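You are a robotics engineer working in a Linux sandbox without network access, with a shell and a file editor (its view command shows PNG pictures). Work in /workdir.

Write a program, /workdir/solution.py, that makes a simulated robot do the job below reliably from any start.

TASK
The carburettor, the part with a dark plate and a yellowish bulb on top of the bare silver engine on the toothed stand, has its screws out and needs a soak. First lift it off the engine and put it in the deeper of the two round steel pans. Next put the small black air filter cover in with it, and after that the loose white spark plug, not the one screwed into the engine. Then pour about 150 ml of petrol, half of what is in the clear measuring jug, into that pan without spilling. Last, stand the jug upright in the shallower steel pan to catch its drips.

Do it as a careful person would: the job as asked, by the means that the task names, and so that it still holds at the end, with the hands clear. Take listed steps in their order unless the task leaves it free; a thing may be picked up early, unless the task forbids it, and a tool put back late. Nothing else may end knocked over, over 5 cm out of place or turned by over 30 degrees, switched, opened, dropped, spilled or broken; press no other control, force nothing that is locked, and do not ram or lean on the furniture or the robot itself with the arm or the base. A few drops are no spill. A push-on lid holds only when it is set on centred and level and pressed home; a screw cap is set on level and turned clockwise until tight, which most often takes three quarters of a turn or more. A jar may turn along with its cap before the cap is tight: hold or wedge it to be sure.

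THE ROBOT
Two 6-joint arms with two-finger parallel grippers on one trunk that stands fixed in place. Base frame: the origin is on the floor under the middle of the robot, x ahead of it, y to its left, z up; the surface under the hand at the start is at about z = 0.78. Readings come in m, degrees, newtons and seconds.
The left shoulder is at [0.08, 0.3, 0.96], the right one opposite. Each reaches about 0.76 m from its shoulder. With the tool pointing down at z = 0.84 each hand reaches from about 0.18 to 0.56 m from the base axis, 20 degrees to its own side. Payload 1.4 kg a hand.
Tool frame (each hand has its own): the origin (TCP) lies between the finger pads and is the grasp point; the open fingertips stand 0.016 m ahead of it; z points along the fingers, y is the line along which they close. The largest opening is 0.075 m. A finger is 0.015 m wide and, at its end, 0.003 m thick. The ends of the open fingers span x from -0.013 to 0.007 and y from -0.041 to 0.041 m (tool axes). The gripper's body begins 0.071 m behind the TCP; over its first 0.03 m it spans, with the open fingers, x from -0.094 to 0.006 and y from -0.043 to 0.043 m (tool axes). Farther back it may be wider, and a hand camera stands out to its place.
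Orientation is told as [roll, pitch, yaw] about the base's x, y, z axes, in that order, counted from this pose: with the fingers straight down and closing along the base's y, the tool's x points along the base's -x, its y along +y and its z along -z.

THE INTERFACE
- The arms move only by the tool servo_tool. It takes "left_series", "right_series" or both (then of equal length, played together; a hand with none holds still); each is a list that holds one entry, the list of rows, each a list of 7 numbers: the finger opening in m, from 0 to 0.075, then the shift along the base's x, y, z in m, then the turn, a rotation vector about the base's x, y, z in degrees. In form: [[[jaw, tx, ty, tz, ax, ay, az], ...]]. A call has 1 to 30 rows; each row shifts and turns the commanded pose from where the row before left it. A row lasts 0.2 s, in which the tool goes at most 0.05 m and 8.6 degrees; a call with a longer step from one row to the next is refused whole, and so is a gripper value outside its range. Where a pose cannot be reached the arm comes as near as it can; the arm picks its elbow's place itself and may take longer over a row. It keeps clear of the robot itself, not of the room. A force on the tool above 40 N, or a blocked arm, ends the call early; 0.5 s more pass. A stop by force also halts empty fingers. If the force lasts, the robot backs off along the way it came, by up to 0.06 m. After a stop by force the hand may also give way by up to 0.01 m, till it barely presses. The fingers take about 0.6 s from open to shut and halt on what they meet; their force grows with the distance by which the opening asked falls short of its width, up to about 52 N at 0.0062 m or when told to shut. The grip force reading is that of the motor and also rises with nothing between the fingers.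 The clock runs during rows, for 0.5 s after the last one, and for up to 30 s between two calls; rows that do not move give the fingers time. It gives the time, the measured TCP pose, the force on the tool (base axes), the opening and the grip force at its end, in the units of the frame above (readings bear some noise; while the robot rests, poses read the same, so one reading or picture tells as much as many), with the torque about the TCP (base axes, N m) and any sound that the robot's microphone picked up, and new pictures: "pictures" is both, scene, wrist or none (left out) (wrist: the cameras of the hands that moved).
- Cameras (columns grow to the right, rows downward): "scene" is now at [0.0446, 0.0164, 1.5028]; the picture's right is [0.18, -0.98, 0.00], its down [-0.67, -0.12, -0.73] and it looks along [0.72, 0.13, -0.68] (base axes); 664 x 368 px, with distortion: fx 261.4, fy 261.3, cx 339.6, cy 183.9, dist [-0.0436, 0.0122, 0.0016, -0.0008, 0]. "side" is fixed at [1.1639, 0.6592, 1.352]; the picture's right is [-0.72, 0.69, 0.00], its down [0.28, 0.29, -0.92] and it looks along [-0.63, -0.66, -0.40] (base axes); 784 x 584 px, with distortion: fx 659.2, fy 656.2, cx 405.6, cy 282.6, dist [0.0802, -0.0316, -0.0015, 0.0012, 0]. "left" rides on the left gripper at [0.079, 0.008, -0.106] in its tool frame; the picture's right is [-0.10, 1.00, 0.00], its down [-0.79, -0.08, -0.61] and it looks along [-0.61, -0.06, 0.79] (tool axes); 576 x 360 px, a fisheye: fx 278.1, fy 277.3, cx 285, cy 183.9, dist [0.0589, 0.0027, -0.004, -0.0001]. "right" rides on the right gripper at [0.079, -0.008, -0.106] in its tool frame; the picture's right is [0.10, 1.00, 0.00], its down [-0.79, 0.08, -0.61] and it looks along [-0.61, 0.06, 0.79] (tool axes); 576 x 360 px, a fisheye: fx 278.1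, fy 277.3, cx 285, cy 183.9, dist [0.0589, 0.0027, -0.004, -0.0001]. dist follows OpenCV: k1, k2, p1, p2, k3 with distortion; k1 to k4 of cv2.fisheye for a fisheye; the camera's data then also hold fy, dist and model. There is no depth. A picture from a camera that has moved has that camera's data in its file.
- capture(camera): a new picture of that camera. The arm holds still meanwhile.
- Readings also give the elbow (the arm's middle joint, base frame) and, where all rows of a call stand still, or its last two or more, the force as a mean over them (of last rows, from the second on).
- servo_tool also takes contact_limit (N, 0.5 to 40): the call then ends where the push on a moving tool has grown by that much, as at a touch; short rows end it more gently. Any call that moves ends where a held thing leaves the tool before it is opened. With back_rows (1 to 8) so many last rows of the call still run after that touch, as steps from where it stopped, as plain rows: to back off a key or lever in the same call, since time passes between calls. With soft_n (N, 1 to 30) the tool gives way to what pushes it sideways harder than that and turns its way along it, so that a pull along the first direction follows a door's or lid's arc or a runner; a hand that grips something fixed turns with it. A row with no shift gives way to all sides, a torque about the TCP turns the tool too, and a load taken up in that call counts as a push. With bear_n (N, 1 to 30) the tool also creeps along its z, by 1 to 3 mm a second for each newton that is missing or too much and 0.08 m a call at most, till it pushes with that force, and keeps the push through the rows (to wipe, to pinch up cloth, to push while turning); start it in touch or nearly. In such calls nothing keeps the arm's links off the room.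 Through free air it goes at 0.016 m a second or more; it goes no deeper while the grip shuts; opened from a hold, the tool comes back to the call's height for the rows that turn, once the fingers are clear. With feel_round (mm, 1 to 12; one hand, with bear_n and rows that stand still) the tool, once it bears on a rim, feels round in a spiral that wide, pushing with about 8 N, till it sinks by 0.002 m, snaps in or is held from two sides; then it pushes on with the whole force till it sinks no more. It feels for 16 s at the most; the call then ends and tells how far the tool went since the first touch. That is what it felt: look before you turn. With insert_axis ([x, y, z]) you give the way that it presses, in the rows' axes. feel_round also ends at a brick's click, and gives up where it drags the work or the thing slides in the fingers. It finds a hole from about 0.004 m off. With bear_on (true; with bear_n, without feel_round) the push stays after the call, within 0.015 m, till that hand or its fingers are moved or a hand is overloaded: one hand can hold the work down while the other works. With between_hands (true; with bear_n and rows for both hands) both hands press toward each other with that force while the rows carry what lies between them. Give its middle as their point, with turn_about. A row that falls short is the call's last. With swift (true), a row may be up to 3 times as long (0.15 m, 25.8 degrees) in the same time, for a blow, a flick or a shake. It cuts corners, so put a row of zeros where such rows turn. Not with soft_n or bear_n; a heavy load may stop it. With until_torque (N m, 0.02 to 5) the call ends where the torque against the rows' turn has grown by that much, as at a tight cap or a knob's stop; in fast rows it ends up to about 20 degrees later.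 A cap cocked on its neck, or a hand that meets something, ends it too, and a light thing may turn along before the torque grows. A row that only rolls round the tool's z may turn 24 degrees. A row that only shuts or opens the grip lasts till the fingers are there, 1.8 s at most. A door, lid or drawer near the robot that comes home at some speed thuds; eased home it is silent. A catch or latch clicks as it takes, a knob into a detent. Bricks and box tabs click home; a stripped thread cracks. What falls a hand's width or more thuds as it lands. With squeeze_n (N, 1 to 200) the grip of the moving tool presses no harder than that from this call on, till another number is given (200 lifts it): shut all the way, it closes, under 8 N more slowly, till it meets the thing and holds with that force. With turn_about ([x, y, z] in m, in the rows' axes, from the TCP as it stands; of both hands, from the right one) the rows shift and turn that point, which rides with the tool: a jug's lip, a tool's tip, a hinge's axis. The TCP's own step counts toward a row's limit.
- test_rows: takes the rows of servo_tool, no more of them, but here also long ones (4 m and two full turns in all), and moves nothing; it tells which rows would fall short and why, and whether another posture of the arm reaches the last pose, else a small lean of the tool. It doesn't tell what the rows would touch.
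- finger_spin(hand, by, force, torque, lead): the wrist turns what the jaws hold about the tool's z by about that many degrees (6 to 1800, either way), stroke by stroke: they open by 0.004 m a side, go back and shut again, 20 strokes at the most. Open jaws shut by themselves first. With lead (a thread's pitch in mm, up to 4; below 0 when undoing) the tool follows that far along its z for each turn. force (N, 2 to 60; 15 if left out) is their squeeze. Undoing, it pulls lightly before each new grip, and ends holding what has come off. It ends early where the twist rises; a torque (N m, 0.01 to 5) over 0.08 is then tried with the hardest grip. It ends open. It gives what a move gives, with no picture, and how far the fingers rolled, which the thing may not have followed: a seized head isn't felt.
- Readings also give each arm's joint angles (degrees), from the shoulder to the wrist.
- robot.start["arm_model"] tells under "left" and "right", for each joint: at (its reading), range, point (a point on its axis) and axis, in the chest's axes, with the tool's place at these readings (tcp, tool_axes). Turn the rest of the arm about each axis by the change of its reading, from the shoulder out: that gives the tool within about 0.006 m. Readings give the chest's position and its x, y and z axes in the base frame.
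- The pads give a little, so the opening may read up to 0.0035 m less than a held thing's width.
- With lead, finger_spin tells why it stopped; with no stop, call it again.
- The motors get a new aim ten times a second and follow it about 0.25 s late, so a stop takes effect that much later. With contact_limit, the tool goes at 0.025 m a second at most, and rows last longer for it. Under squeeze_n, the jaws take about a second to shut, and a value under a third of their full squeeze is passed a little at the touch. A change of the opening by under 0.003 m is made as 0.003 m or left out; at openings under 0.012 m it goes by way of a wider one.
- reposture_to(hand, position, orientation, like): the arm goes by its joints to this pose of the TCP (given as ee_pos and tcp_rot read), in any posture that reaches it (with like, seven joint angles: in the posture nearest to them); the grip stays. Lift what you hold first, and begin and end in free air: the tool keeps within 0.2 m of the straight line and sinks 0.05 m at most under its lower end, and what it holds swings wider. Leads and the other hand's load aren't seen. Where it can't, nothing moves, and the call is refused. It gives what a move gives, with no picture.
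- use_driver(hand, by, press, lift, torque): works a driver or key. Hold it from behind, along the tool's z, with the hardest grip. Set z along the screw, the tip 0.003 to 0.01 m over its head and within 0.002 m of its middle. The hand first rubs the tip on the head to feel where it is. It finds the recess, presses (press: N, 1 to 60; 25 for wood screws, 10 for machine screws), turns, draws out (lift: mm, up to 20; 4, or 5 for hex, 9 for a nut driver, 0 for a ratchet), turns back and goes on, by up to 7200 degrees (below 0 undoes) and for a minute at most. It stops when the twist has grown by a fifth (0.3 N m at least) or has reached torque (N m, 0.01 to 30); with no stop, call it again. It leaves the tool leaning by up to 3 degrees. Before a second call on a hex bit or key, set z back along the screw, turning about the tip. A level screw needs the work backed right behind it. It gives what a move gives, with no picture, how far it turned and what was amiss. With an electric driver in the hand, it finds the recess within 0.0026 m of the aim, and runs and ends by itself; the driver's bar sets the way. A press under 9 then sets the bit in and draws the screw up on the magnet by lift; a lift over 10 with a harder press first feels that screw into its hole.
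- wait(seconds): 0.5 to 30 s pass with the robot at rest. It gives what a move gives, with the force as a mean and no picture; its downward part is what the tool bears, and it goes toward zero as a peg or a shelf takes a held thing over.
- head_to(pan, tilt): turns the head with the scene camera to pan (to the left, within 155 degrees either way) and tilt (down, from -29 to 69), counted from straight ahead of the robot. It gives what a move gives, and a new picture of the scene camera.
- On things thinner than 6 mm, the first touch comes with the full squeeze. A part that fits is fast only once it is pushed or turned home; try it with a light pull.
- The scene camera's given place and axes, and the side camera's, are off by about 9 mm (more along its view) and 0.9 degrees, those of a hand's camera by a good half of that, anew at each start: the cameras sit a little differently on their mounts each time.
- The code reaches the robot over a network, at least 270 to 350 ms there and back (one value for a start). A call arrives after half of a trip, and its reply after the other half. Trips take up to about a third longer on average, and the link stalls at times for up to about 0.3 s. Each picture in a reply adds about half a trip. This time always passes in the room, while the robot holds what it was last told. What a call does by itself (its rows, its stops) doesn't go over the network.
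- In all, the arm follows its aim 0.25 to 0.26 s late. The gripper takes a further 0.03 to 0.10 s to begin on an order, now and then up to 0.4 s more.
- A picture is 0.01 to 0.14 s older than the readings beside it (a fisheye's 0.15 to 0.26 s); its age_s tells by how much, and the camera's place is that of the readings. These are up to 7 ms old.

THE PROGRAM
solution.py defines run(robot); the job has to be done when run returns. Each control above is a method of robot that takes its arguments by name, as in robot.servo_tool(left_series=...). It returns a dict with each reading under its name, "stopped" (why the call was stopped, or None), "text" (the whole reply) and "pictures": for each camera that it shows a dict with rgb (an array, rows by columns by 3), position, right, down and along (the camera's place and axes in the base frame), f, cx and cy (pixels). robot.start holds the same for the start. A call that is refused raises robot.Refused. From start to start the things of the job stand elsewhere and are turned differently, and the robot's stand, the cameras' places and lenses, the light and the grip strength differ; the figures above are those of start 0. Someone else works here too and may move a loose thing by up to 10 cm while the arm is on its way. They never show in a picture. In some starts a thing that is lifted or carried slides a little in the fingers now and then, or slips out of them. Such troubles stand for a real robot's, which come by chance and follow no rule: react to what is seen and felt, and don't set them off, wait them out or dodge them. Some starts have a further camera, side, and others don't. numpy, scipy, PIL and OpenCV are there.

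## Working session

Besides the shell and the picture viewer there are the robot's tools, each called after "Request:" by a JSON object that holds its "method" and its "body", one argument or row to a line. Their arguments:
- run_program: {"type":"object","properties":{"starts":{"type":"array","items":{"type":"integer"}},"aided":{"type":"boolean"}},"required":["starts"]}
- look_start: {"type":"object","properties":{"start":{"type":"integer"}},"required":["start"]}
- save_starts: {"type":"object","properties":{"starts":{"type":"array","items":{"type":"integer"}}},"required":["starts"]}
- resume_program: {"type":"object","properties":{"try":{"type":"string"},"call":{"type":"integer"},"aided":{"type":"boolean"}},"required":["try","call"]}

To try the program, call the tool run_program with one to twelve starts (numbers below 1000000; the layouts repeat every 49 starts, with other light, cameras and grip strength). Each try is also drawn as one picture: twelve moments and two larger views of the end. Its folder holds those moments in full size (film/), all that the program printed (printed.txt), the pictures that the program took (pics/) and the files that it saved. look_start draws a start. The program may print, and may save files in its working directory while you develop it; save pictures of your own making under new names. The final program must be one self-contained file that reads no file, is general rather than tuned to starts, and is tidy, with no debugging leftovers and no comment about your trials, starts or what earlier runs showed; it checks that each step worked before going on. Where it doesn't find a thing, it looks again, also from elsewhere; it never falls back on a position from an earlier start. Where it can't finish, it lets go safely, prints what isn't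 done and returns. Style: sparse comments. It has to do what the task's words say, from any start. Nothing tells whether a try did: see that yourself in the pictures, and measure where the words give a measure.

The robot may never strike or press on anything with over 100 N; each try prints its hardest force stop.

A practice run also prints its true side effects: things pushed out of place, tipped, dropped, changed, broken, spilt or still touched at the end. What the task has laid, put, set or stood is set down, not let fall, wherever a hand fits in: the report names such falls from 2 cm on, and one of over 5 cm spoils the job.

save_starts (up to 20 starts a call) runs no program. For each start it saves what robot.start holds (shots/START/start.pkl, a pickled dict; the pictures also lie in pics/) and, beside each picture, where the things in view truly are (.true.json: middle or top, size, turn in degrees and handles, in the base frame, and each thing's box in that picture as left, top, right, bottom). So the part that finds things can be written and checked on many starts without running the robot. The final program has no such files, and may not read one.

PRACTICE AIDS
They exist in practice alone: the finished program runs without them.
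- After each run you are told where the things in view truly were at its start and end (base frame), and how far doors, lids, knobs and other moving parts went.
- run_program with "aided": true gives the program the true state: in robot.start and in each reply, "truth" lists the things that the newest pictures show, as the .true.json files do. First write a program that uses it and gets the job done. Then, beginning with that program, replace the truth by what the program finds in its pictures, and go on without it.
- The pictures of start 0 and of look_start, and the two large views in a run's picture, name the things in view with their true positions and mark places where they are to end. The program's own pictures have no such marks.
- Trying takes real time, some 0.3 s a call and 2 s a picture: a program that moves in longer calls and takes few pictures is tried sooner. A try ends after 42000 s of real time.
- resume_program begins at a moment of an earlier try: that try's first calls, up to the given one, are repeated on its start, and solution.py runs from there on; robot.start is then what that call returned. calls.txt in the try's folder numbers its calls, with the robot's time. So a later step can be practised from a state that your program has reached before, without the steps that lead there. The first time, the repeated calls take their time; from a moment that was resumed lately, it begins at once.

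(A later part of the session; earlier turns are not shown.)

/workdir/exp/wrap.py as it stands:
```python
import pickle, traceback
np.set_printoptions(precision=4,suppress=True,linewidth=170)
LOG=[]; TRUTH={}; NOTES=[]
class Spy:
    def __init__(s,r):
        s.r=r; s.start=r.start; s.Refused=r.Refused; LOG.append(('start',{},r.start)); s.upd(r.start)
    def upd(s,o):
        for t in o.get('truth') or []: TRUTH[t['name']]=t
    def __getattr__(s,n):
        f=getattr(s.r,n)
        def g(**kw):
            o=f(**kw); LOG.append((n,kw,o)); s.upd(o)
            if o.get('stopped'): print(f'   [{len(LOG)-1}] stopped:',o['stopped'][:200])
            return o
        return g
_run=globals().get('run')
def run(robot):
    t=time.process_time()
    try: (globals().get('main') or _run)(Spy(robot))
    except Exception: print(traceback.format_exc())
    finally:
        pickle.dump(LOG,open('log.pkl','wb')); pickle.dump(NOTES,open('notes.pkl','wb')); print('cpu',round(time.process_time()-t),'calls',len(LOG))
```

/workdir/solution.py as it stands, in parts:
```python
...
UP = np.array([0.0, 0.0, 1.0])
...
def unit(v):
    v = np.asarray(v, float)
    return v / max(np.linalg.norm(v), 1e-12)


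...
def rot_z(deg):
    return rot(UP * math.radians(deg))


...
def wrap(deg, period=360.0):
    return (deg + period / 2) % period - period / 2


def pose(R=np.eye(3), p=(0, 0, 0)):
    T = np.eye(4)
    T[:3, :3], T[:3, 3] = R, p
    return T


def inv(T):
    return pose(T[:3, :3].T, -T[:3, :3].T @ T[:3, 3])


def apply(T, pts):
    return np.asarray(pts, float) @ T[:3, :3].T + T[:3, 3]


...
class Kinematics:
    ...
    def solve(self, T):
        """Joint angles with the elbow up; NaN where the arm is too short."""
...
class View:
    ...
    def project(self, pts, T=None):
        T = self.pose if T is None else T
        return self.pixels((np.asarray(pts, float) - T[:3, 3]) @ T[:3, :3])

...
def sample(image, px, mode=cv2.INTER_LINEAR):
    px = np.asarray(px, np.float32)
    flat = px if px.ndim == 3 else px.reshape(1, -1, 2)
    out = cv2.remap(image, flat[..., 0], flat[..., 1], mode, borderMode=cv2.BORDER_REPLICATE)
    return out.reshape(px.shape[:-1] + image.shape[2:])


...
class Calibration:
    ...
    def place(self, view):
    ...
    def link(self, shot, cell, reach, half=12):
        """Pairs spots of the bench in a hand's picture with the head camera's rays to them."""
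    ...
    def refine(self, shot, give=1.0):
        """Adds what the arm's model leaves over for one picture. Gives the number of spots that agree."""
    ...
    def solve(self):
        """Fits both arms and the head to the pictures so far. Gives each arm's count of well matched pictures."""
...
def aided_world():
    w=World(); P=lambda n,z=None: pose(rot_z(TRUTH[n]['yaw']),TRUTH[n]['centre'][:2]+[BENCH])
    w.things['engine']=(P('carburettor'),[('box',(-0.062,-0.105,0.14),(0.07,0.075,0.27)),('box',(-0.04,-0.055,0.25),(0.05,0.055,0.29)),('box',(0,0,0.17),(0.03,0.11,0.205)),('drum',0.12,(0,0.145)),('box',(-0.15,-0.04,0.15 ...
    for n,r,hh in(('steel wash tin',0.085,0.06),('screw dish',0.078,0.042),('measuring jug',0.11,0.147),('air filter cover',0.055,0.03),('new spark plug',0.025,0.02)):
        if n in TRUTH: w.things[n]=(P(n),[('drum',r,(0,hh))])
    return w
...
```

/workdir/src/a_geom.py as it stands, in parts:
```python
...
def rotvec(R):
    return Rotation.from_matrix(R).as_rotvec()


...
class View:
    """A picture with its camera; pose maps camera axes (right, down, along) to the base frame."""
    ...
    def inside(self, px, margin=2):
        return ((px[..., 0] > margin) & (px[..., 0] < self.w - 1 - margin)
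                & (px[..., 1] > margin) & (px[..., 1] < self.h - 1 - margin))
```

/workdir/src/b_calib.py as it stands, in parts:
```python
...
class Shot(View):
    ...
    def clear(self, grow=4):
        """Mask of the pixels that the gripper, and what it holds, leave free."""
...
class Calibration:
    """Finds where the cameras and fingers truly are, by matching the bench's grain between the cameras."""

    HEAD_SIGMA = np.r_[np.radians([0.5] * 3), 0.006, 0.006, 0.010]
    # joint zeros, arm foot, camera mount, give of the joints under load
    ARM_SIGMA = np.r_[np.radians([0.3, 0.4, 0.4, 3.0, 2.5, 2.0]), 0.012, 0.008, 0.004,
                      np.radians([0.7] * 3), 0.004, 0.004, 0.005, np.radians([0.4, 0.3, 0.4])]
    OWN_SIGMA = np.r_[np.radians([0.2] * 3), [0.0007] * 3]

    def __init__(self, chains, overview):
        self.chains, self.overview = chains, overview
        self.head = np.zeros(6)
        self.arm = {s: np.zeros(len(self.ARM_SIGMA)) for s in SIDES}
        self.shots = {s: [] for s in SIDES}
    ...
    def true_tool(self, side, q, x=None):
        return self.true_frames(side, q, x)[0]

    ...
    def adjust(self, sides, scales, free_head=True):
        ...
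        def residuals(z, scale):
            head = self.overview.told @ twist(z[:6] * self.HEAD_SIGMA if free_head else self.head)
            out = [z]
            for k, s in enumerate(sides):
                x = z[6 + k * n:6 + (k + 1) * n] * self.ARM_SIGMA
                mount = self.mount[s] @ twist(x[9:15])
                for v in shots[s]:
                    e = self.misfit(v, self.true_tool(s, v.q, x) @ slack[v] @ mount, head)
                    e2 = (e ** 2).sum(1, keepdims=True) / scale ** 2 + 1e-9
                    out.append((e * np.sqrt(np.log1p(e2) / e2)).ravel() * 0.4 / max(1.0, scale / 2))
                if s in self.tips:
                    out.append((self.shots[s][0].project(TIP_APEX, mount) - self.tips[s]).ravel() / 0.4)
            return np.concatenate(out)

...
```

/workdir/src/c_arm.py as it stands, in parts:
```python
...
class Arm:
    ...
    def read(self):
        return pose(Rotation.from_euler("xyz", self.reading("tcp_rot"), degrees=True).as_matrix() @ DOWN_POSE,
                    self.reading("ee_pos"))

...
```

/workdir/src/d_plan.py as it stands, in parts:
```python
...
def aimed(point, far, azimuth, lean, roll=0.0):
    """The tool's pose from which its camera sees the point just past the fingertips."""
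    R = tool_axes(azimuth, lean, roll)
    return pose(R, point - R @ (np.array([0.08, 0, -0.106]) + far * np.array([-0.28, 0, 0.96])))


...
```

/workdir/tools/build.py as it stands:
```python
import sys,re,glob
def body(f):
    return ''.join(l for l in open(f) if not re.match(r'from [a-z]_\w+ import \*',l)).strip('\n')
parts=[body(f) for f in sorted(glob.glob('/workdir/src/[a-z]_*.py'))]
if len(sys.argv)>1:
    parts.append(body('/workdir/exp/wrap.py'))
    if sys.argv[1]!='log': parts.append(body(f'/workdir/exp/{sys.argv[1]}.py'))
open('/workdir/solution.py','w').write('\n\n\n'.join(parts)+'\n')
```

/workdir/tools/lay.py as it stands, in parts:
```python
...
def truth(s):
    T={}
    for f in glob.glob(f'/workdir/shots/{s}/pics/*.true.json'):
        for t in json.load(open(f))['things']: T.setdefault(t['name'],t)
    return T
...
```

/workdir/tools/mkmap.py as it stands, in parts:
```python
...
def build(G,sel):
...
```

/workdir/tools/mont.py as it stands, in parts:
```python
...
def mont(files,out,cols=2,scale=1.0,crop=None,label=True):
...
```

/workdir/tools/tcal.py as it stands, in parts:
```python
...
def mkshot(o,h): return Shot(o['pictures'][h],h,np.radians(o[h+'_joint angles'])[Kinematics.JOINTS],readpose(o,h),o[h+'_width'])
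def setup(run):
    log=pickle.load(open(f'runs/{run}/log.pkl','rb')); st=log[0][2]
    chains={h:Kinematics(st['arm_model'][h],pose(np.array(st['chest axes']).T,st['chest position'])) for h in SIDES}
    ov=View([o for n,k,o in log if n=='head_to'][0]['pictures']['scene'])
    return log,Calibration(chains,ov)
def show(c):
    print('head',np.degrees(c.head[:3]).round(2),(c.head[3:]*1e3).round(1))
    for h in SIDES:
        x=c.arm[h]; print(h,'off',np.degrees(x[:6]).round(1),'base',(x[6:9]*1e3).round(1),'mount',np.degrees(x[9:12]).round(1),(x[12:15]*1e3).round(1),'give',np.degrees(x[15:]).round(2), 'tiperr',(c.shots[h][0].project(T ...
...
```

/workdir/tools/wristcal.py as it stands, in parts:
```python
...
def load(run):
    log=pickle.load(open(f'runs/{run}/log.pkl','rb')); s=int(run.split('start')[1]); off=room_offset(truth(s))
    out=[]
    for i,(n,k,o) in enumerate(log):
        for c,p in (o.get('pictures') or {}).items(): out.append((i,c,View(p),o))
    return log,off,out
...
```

```bash
cd /workdir
cat > tools/shapes.py <<'E'
from tcal import *
from d_plan import *
def loadrun(run):
    f=f'runs/{run}/shots.pkl'
    if os.path.exists(f): return pickle.load(open(f,'rb'))
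    log,c=setup(run); notes=pickle.load(open(f'runs/{run}/notes.pkl','rb'))
    S=[];T={}; tr=[]
    for n,k,o in log:
        for t in o.get('truth') or []: T[t['name']]=t
        tr.append(dict(T))
    for n,i in notes:
        o=dict(next(l[2] for l in log[i::-1] if 'left_ee_pos' in l[2])); o['pictures']=log[i][2]['pictures']; h=list(o['pictures'])[0]
        v=mkshot(o,h); v.name=n; v.truth=tr[i]; v.i=i; S.append(v)
        if n=='survey': c.shots[h].append(v)
    c.solve()
    for v in S:
        if v.name!='survey': c.link(v,0.002,0.012); v.good=c.refine(v)
    c.maps={}; c.place(c.overview)
    pickle.dump((c,S),open(f,'wb')); return c,S
def crop(v,p,half,size=420,gamma=0.7,stretch=False):
    z=unit(p-v.eye); x=unit(np.cross(z,UP)); y=np.cross(z,x); f=size/2/(half/np.linalg.norm(p-v.eye))
    R=np.array([x,y,z]).T; u=(np.arange(size)-size/2)/f
    P=np.dstack(np.meshgrid(u,u)+(np.ones((size,size)),))@R.T+v.eye
    im=sample(v.rgb,v.project(P),cv2.INTER_CUBIC).astype(np.float32)
    if stretch: lo,hi=np.percentile(im,[8,92]); im=np.clip((im-lo)/(hi-lo)*200+30,0,255)
    im=(255*(im/255)**gamma).astype(np.uint8)[...,::-1].copy()
    def pr(Q):
        l=(np.asarray(Q)-v.eye)@R; return l[...,:2]/l[...,2:]*f+size/2
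    return im,pr
def draw(im,px,col=(0,255,0),closed=True,dots=False):
    if dots:
        for p in px: cv2.circle(im,tuple(np.round(p).astype(int)),1,col,-1)
    else: cv2.polylines(im,[np.round(px*8).astype(np.int32)],closed,col,1,cv2.LINE_AA,3)
def tpose(t,z=None): return pose(rot_z(t['yaw']),t['centre'][:2]+[t['foot_top_z'][0] if z is None else z])
def circle(r,z,n=48,c=(0,0)): a=np.linspace(0,2*np.pi,n,endpoint=False); return np.c_[c[0]+r*np.cos(a),c[1]+r*np.sin(a),np.full(n,z)]
if __name__=='__main__':
    for run in sys.argv[1:]:
        c,S=loadrun(run); show(c); print([getattr(v,'good',None) for v in S if v.name!='survey'])
E
python3 tools/shapes.py 006_start1 006_start9 006_start30; cat > tools/s1.py <<'E'
from shapes import *
ims=[]
for run,sel in(('006_start1',range(7)),('006_start9',[0,4])):
    c,S=loadrun(run)
    for k,v in enumerate([v for v in S if v.name=='carburettor']):
        if k not in sel: continue
        T=tpose(v.truth['carburettor']); im,pr=crop(v,T[:3,3]+UP*0.02,0.07)
        draw(im,pr(apply(T,[[x,y,0.037] for x,y in((-0.0345,-0.0445),(0.0345,-0.0445),(0.0345,0.0445),(-0.0345,0.0445))])))
        cv2.putText(im,str((apply(inv(T),v.eye)*1e3).round()),(5,15),0,0.5,(0,255,255))
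        ims.append(im)
mont(ims,'v/a.png',3)
E
python3 tools/s1.py
```

```text
head [0.49 0.53 0.58] [  3.2  -4.2 -23.6]
left off [-0.3 -0.4  0.4 -1.  -1.1  0.6] base [-3.9 11.3  7.2] mount [-0.   0.3  0.1] [-2.3  2.2  8.2] give [0.14 0.23 0.01] tiperr [ 0.2 -0.1 -0.4  0.2]
right off [-0.1 -0.9 -0.3  4.1 -1.7 -3.1] base [11.5 -5.5 -1.4] mount [ 0.1 -0.2  0.7] [-1.3  4.9  2.3] give [ 0.57 -0.17  0.62] tiperr [ 0.6  0.3 -0.2 -0.1]
[126, 136, 131, 127, 49, 134, 79, 71, 132, 143, 142, 137, 139, 46, 49, 3, 31, 56, 131, 0, 132, 113, 112, 107, 124, 121, 93, 111, 117, 112, 104]
head [-0.65  0.18  0.26] [  4.   -0.4 -14.5]
left off [-0.2 -0.5  0.8  1.2  1.  -0.2] base [7.2 6.3 5.4] mount [-0.3  0.3  0.4] [-5.   2.6  4.8] give [-0.08  0.34 -0.3 ] tiperr [ 0.2 -0.1 -0.6  0.4]
right off [-0.1 -0.4  0.2  1.6 -0.3 -0.3] base [4.4 0.8 1.7] mount [-0.8 -0.2 -0.2] [3.7 1.4 4.2] give [-0.04  0.14  0.26] tiperr [ 0.1 -0.  -0.1  0. ]
[129, 106, 125, 126, 125, 48, 118, 127, 127, 123, 128, 127, 37, 48, 3, 44, 64, 132, 0, 144, 127, 120, 116, 134, 135, 128, 134, 113]
head [-0.24  0.28  0.25] [  1.1  -4.  -10.6]
left off [-0.1 -0.4  0.  -0.9 -0.8 -2.1] base [-5.   5.9  5.2] mount [ 0.4 -0.2  0.1] [-1.6 -2.  -3.8] give [0.11 0.01 0.19] tiperr [ 0.3 -0.1 -0.5  0.2]
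right off [-0.  -0.6  0.1  1.3  0.8  0.4] base [ 1.8 -4.   3.1] mount [-0.1 -0.6  0.5] [ 0.7 -1.7  5.1] give [0.08 0.07 0.28] tiperr [ 0.3  0.  -0.2  0. ]
[135, 114, 133, 134, 127, 143, 39, 120, 145, 111, 99, 108, 102, 106, 47, 49, 25, 41, 146, 0, 110, 115, 108, 122, 112, 118, 96, 119, 94]
```

View /workdir/v/a.png

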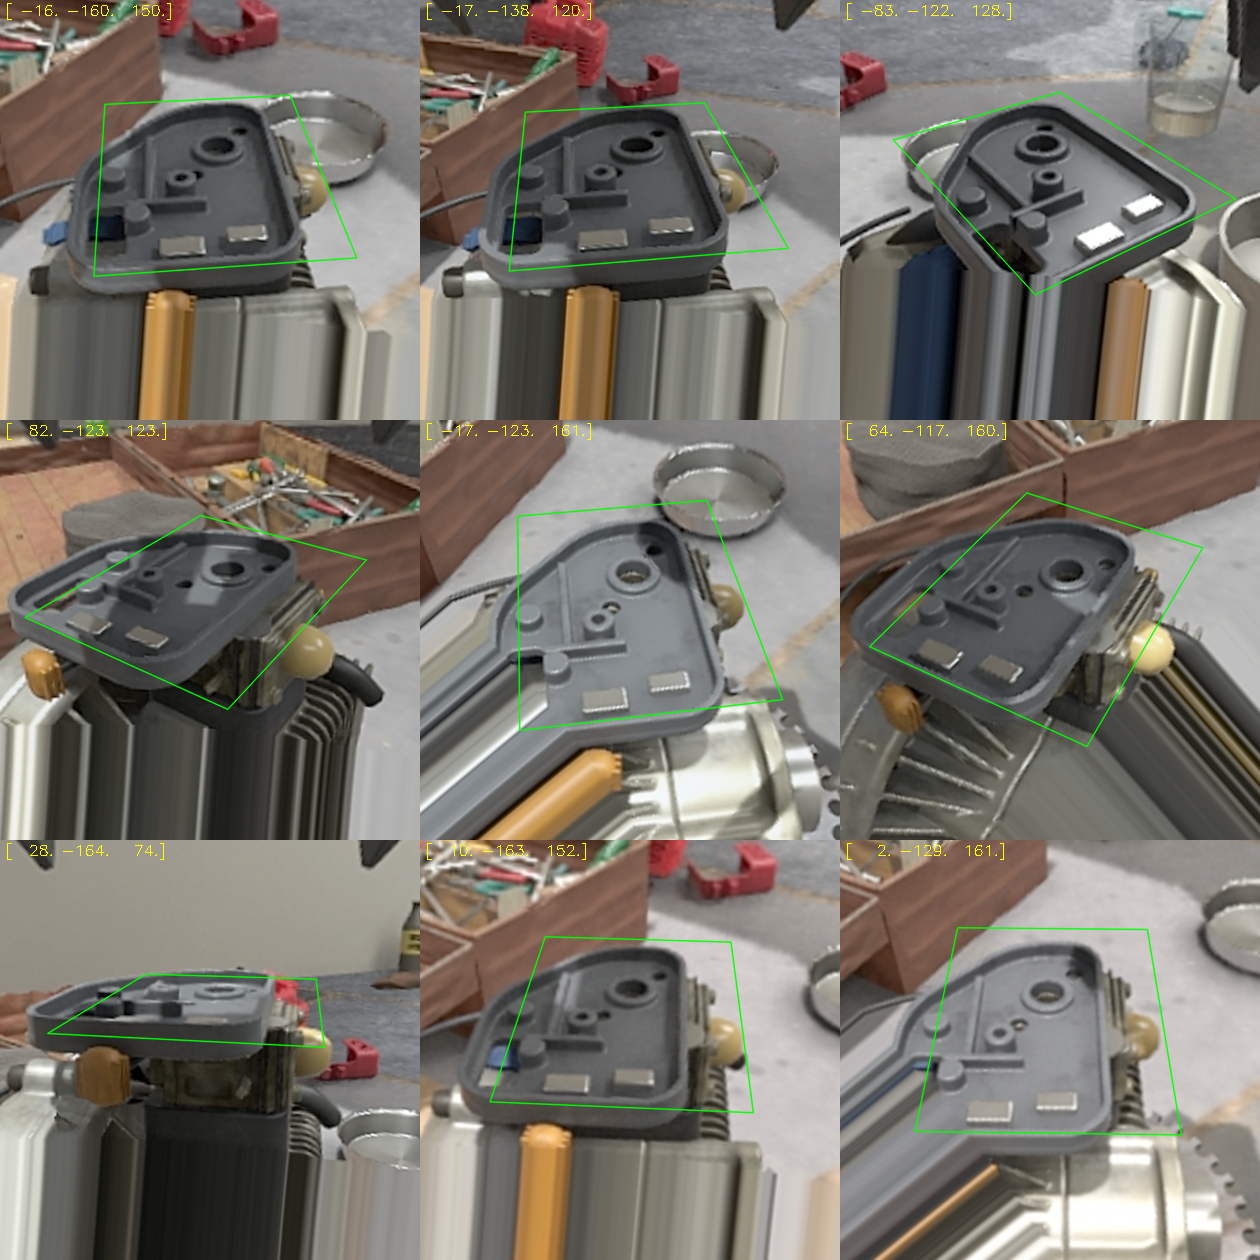

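```bash
cd /workdir; python3 - <<'E'
s=open('src/b_calib.py').read()
s=s.replace("0.012, 0.008, 0.004,","0.03, 0.03, 0.03,")
s=s.replace("""                for v in shots[s]:
                    e = self.misfit""","""                chain = self.chains[s]
                out.append((self.true_tool(s, chain.at, x) - chain.home)[:3, 3] / 0.002)
                for v in shots[s]:
                    e = self.misfit""")
open('src/b_calib.py','w').write(s)
s=open('src/d_plan.py').read()
s=s.replace("np.array([-0.28, 0, 0.96])","np.array([-0.39, 0, 0.92])")
open('src/d_plan.py','w').write(s)
E
rm runs/006*/shots.pkl; python3 tools/shapes.py 006_start1 006_start9 006_start30 | grep -v '^\['; cat > tools/s2.py <<'E'
from shapes import *
M,mok,poses=pickle.load(open('map.pkl','rb'))
for s in(1,9,30):
    v=View(pickle.load(open(f'shots/{s}/start.pkl','rb'))['pictures']['scene']); D=inv(v.told)@poses[s,'scene']; print(s,np.degrees(rotvec(D[:3,:3])).round(2),(D[:3,3]*1e3).round(1))
def rect(V,name,z,half=0.06,n=480,gamma=0.6):
    u=(np.arange(n)-n/2)*2*half/n; X,Y=np.meshgrid(u,-u); ims=[]
    for v in V:
        px=v.project(apply(tpose(v.truth[name]),np.dstack([X,Y,0*X+z]))); im=sample(v.rgb,px,cv2.INTER_CUBIC).astype(float)
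        im[~v.inside(px)|(sample(v.clear(),px,cv2.INTER_NEAREST)==0)]=np.nan; ims.append(im)
    im=np.nan_to_num(np.nanmean(ims,0)); im=(255*(im/255)**gamma).astype(np.uint8)[...,::-1].copy()
    for k in np.arange(-half,half+1e-6,0.01):
        for j in np.arange(-half,half+1e-6,0.01): cv2.circle(im,(int(round((k+half)/2/half*n)),int(round((j+half)/2/half*n))),1 if abs(k)+abs(j)>1e-6 else 4,(0,255,255),-1)
    return im
if __name__=='__main__':
  import warnings; warnings.simplefilter('ignore')
  ims=[]
  for run in('006_start1','006_start9','006_start30'):
    c,S=loadrun(run); ims.append(rect([v for v in S if v.name=='carburettor'][:-1],'carburettor',0.037))
  c,S=loadrun('006_start30')
  for z in(0.003,0.018,0.027): ims.append(rect([v for v in S if v.name=='air filter cover'],'air filter cover',z))
  mont(ims,'v/a.png',3)
E
python3 tools/s2.py
```

```text
head [0.49 0.53 0.6 ] [  5.7  -4.1 -17.1]
left off [-0.3 -0.5  0.4 -0.7 -1.1  0.6] base [-1.   5.6  4.6] mount [-0.2  0.3  0.1] [-2.3  1.9  8.1] give [0.19 0.06 0.11] tiperr [ 0.2 -0.1 -0.5  0.2]
right off [-0.1 -1.1 -0.5  4.7 -1.6 -3. ] base [14.1 -5.1 -6.5] mount [-0.1 -0.1  0.7] [-1.4  4.6  2.2] give [ 0.59 -0.39  0.73] tiperr [ 0.7  0.3 -0.2 -0.1]
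head [-0.64  0.19  0.26] [ 8.7 -1.3 -8.9]
left off [-0.3 -0.6  0.8  1.4  1.  -0.2] base [11.  -1.3  2.9] mount [-0.4  0.3  0.4] [-5.   2.4  4.8] give [-0.04  0.19 -0.21] tiperr [ 0.2 -0.1 -0.6  0.3]
right off [-0.2 -0.5  0.1  1.9 -0.3 -0.3] base [ 7.6 -1.9 -0.7] mount [-0.9 -0.2 -0.2] [3.7 1.3 4.2] give [0.02 0.03 0.3 ] tiperr [ 0.2 -0.  -0.1 -0. ]
head [-0.23  0.19  0.17] [ 1.7 -3.9 -4.9]
left off [-0.3 -0.6 -0.  -0.5 -0.7 -2.1] base [-2.9  2.7  2.2] mount [ 0.3 -0.3  0.1] [-1.5 -2.3 -3.8] give [ 0.16 -0.15  0.29] tiperr [ 0.3 -0.1 -0.4  0.1]
right off [ 0.  -0.7  0.   1.8  0.8  0.4] base [ 5.1 -1.4 -0.9] mount [-0.2 -0.6  0.5] [ 0.7 -2.   5. ] give [ 0.11 -0.1   0.35] tiperr [ 0.3 -0.  -0.2  0. ]
1 [-0.9   0.17  0.47] [  9.1 -25.7 -13. ]
9 [-0.47  0.34  0.18] [ 5.3  0.6 -4.4]
30 [-0.18  0.02  0.06] [ 2.4 -4.1  2.9]
```

View /workdir/v/a.png

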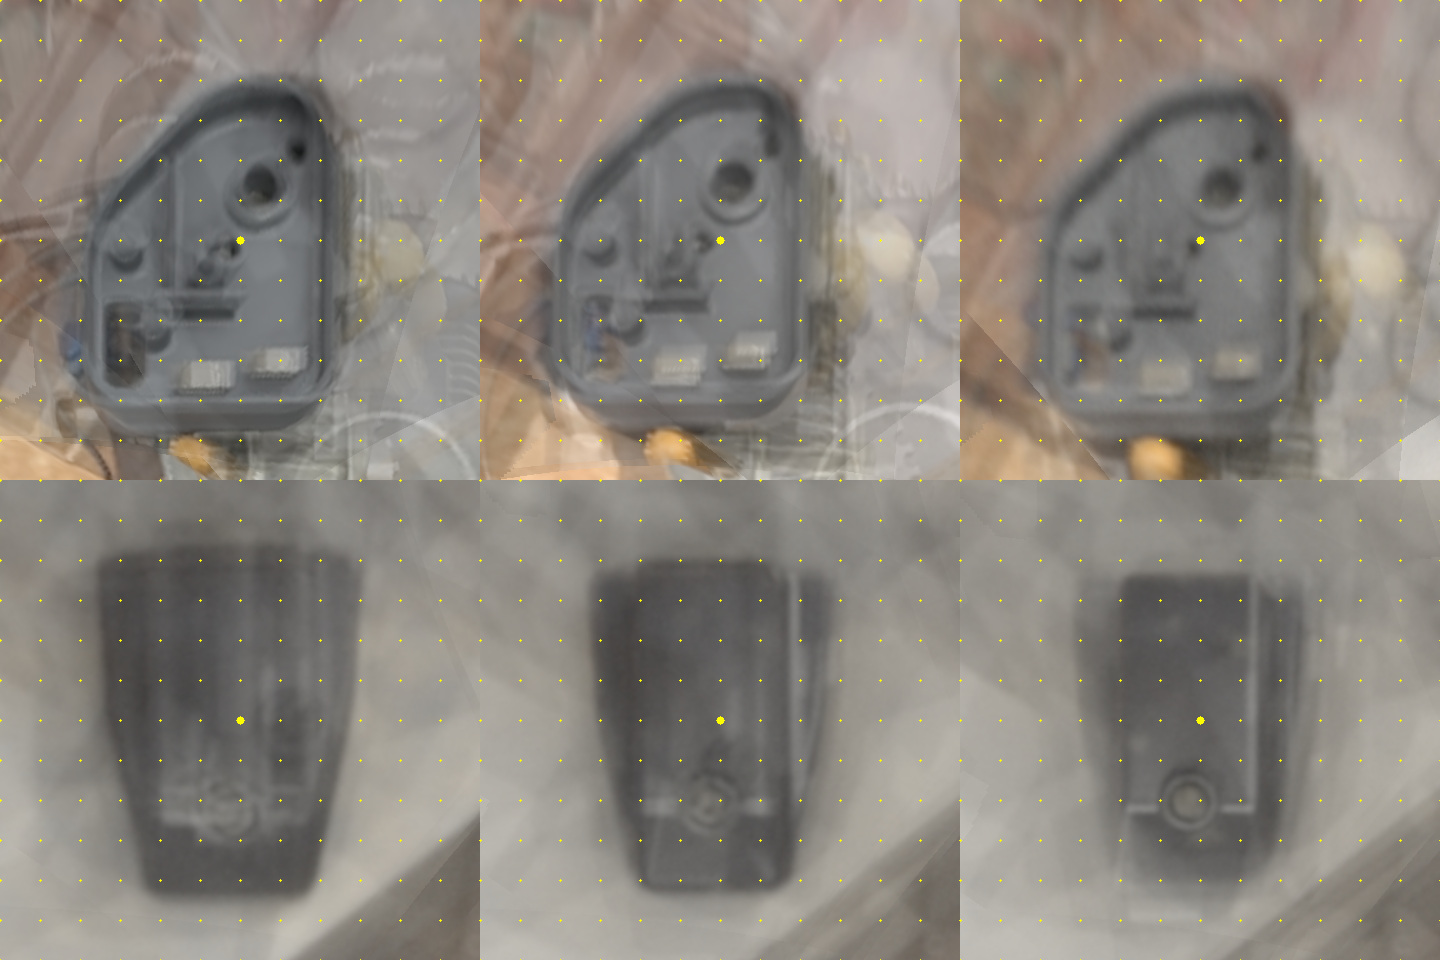

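```bash
cd /workdir && ls -la . src exp tools runs && wc -l src/*.py
```

```text
.:
total 3216
drwxr-xr-x 10 agent agent    4096 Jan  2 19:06 .
drwxr-xr-x 22 root  root     4096 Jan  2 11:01 ..
drwxr-xr-x  2 agent agent    4096 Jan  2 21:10 exp
-rw-r--r--  1 agent agent 3208247 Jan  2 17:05 map.pkl
drwxr-xr-x  2 agent agent    4096 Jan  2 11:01 pics
drwxr-xr-x  9 agent agent    4096 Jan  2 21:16 runs
drwxr-xr-x 41 agent agent    4096 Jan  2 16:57 shots
-rw-r--r--  1 agent agent   34881 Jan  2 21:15 solution.py
drwxr-xr-x  2 agent agent    4096 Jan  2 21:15 src
drwxr-xr-x  3 agent agent    4096 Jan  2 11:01 start0
drwxr-xr-x  2 agent agent    4096 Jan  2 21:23 tools
drwxr-xr-x  2 agent agent    4096 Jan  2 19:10 v

exp:
total 28
drwxr-xr-x  2 agent agent 4096 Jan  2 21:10 .
drwxr-xr-x 10 agent agent 4096 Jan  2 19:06 ..
-rw-r--r--  1 agent agent 2664 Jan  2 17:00 common.py
-rw-r--r--  1 agent agent 2395 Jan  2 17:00 e1.py
-rw-r--r--  1 agent agent 1044 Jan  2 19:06 e2.py
-rw-r--r--  1 agent agent 3002 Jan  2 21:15 e3.py
-rw-r--r--  1 agent agent  913 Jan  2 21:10 wrap.py

runs:
total 36
drwxr-xr-x  9 agent agent 4096 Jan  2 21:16 .
drwxr-xr-x 10 agent agent 4096 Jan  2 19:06 ..
drwxr-xr-x  4 agent agent 4096 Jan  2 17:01 003_start0
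drwxr-xr-x  4 agent agent 4096 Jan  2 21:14 004_start0
drwxr-xr-x  4 agent agent 4096 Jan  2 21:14 004_start27
drwxr-xr-x  4 agent agent 4096 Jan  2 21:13 005_start0
drwxr-xr-x  4 agent agent 4096 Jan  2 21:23 006_start1
drwxr-xr-x  4 agent agent 4096 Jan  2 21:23 006_start30
drwxr-xr-x  4 agent agent 4096 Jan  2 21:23 006_start9

src:
total 48
drwxr-xr-x  2 agent agent  4096 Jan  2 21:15 .
drwxr-xr-x 10 agent agent  4096 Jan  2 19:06 ..
-rw-r--r--  1 agent agent  8277 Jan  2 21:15 a_geom.py
-rw-r--r--  1 agent agent 12519 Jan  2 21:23 b_calib.py
-rw-r--r--  1 agent agent  3936 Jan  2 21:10 c_arm.py
-rw-r--r--  1 agent agent  6416 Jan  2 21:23 d_plan.py

tools:
total 76
drwxr-xr-x  2 agent agent 4096 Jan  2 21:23 .
drwxr-xr-x 10 agent agent 4096 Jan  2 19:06 ..
-rw-r--r--  1 agent agent  413 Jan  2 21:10 build.py
-rw-r--r--  1 agent agent 2863 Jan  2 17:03 dev.py
-rw-r--r--  1 agent agent 2342 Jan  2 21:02 fitmodel.py
-rw-r--r--  1 agent agent  864 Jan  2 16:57 lay.py
-rwxr-xr-x  1 agent agent   81 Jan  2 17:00 mkexp.sh
-rw-r--r--  1 agent agent 2268 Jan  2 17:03 mkmap.py
-rw-r--r--  1 agent agent 1112 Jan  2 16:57 mont.py
-rw-r--r--  1 agent agent  545 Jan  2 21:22 s1.py
-rw-r--r--  1 agent agent 1358 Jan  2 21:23 s2.py
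-rw-r--r--  1 agent agent 2028 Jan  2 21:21 shapes.py
-rw-r--r--  1 agent agent 1252 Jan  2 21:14 tball.py
-rw-r--r--  1 agent agent 1709 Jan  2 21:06 tcal.py
-rw-r--r--  1 agent agent 1058 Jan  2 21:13 tik.py
-rw-r--r--  1 agent agent 1260 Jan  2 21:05 tips.py
-rw-r--r--  1 agent agent  735 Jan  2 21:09 tips2.py
-rw-r--r--  1 agent agent 1344 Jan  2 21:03 tops.py
-rw-r--r--  1 agent agent 2188 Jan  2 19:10 wristcal.py
  224 src/a_geom.py
  260 src/b_calib.py
  111 src/c_arm.py
  133 src/d_plan.py
  728 total
```

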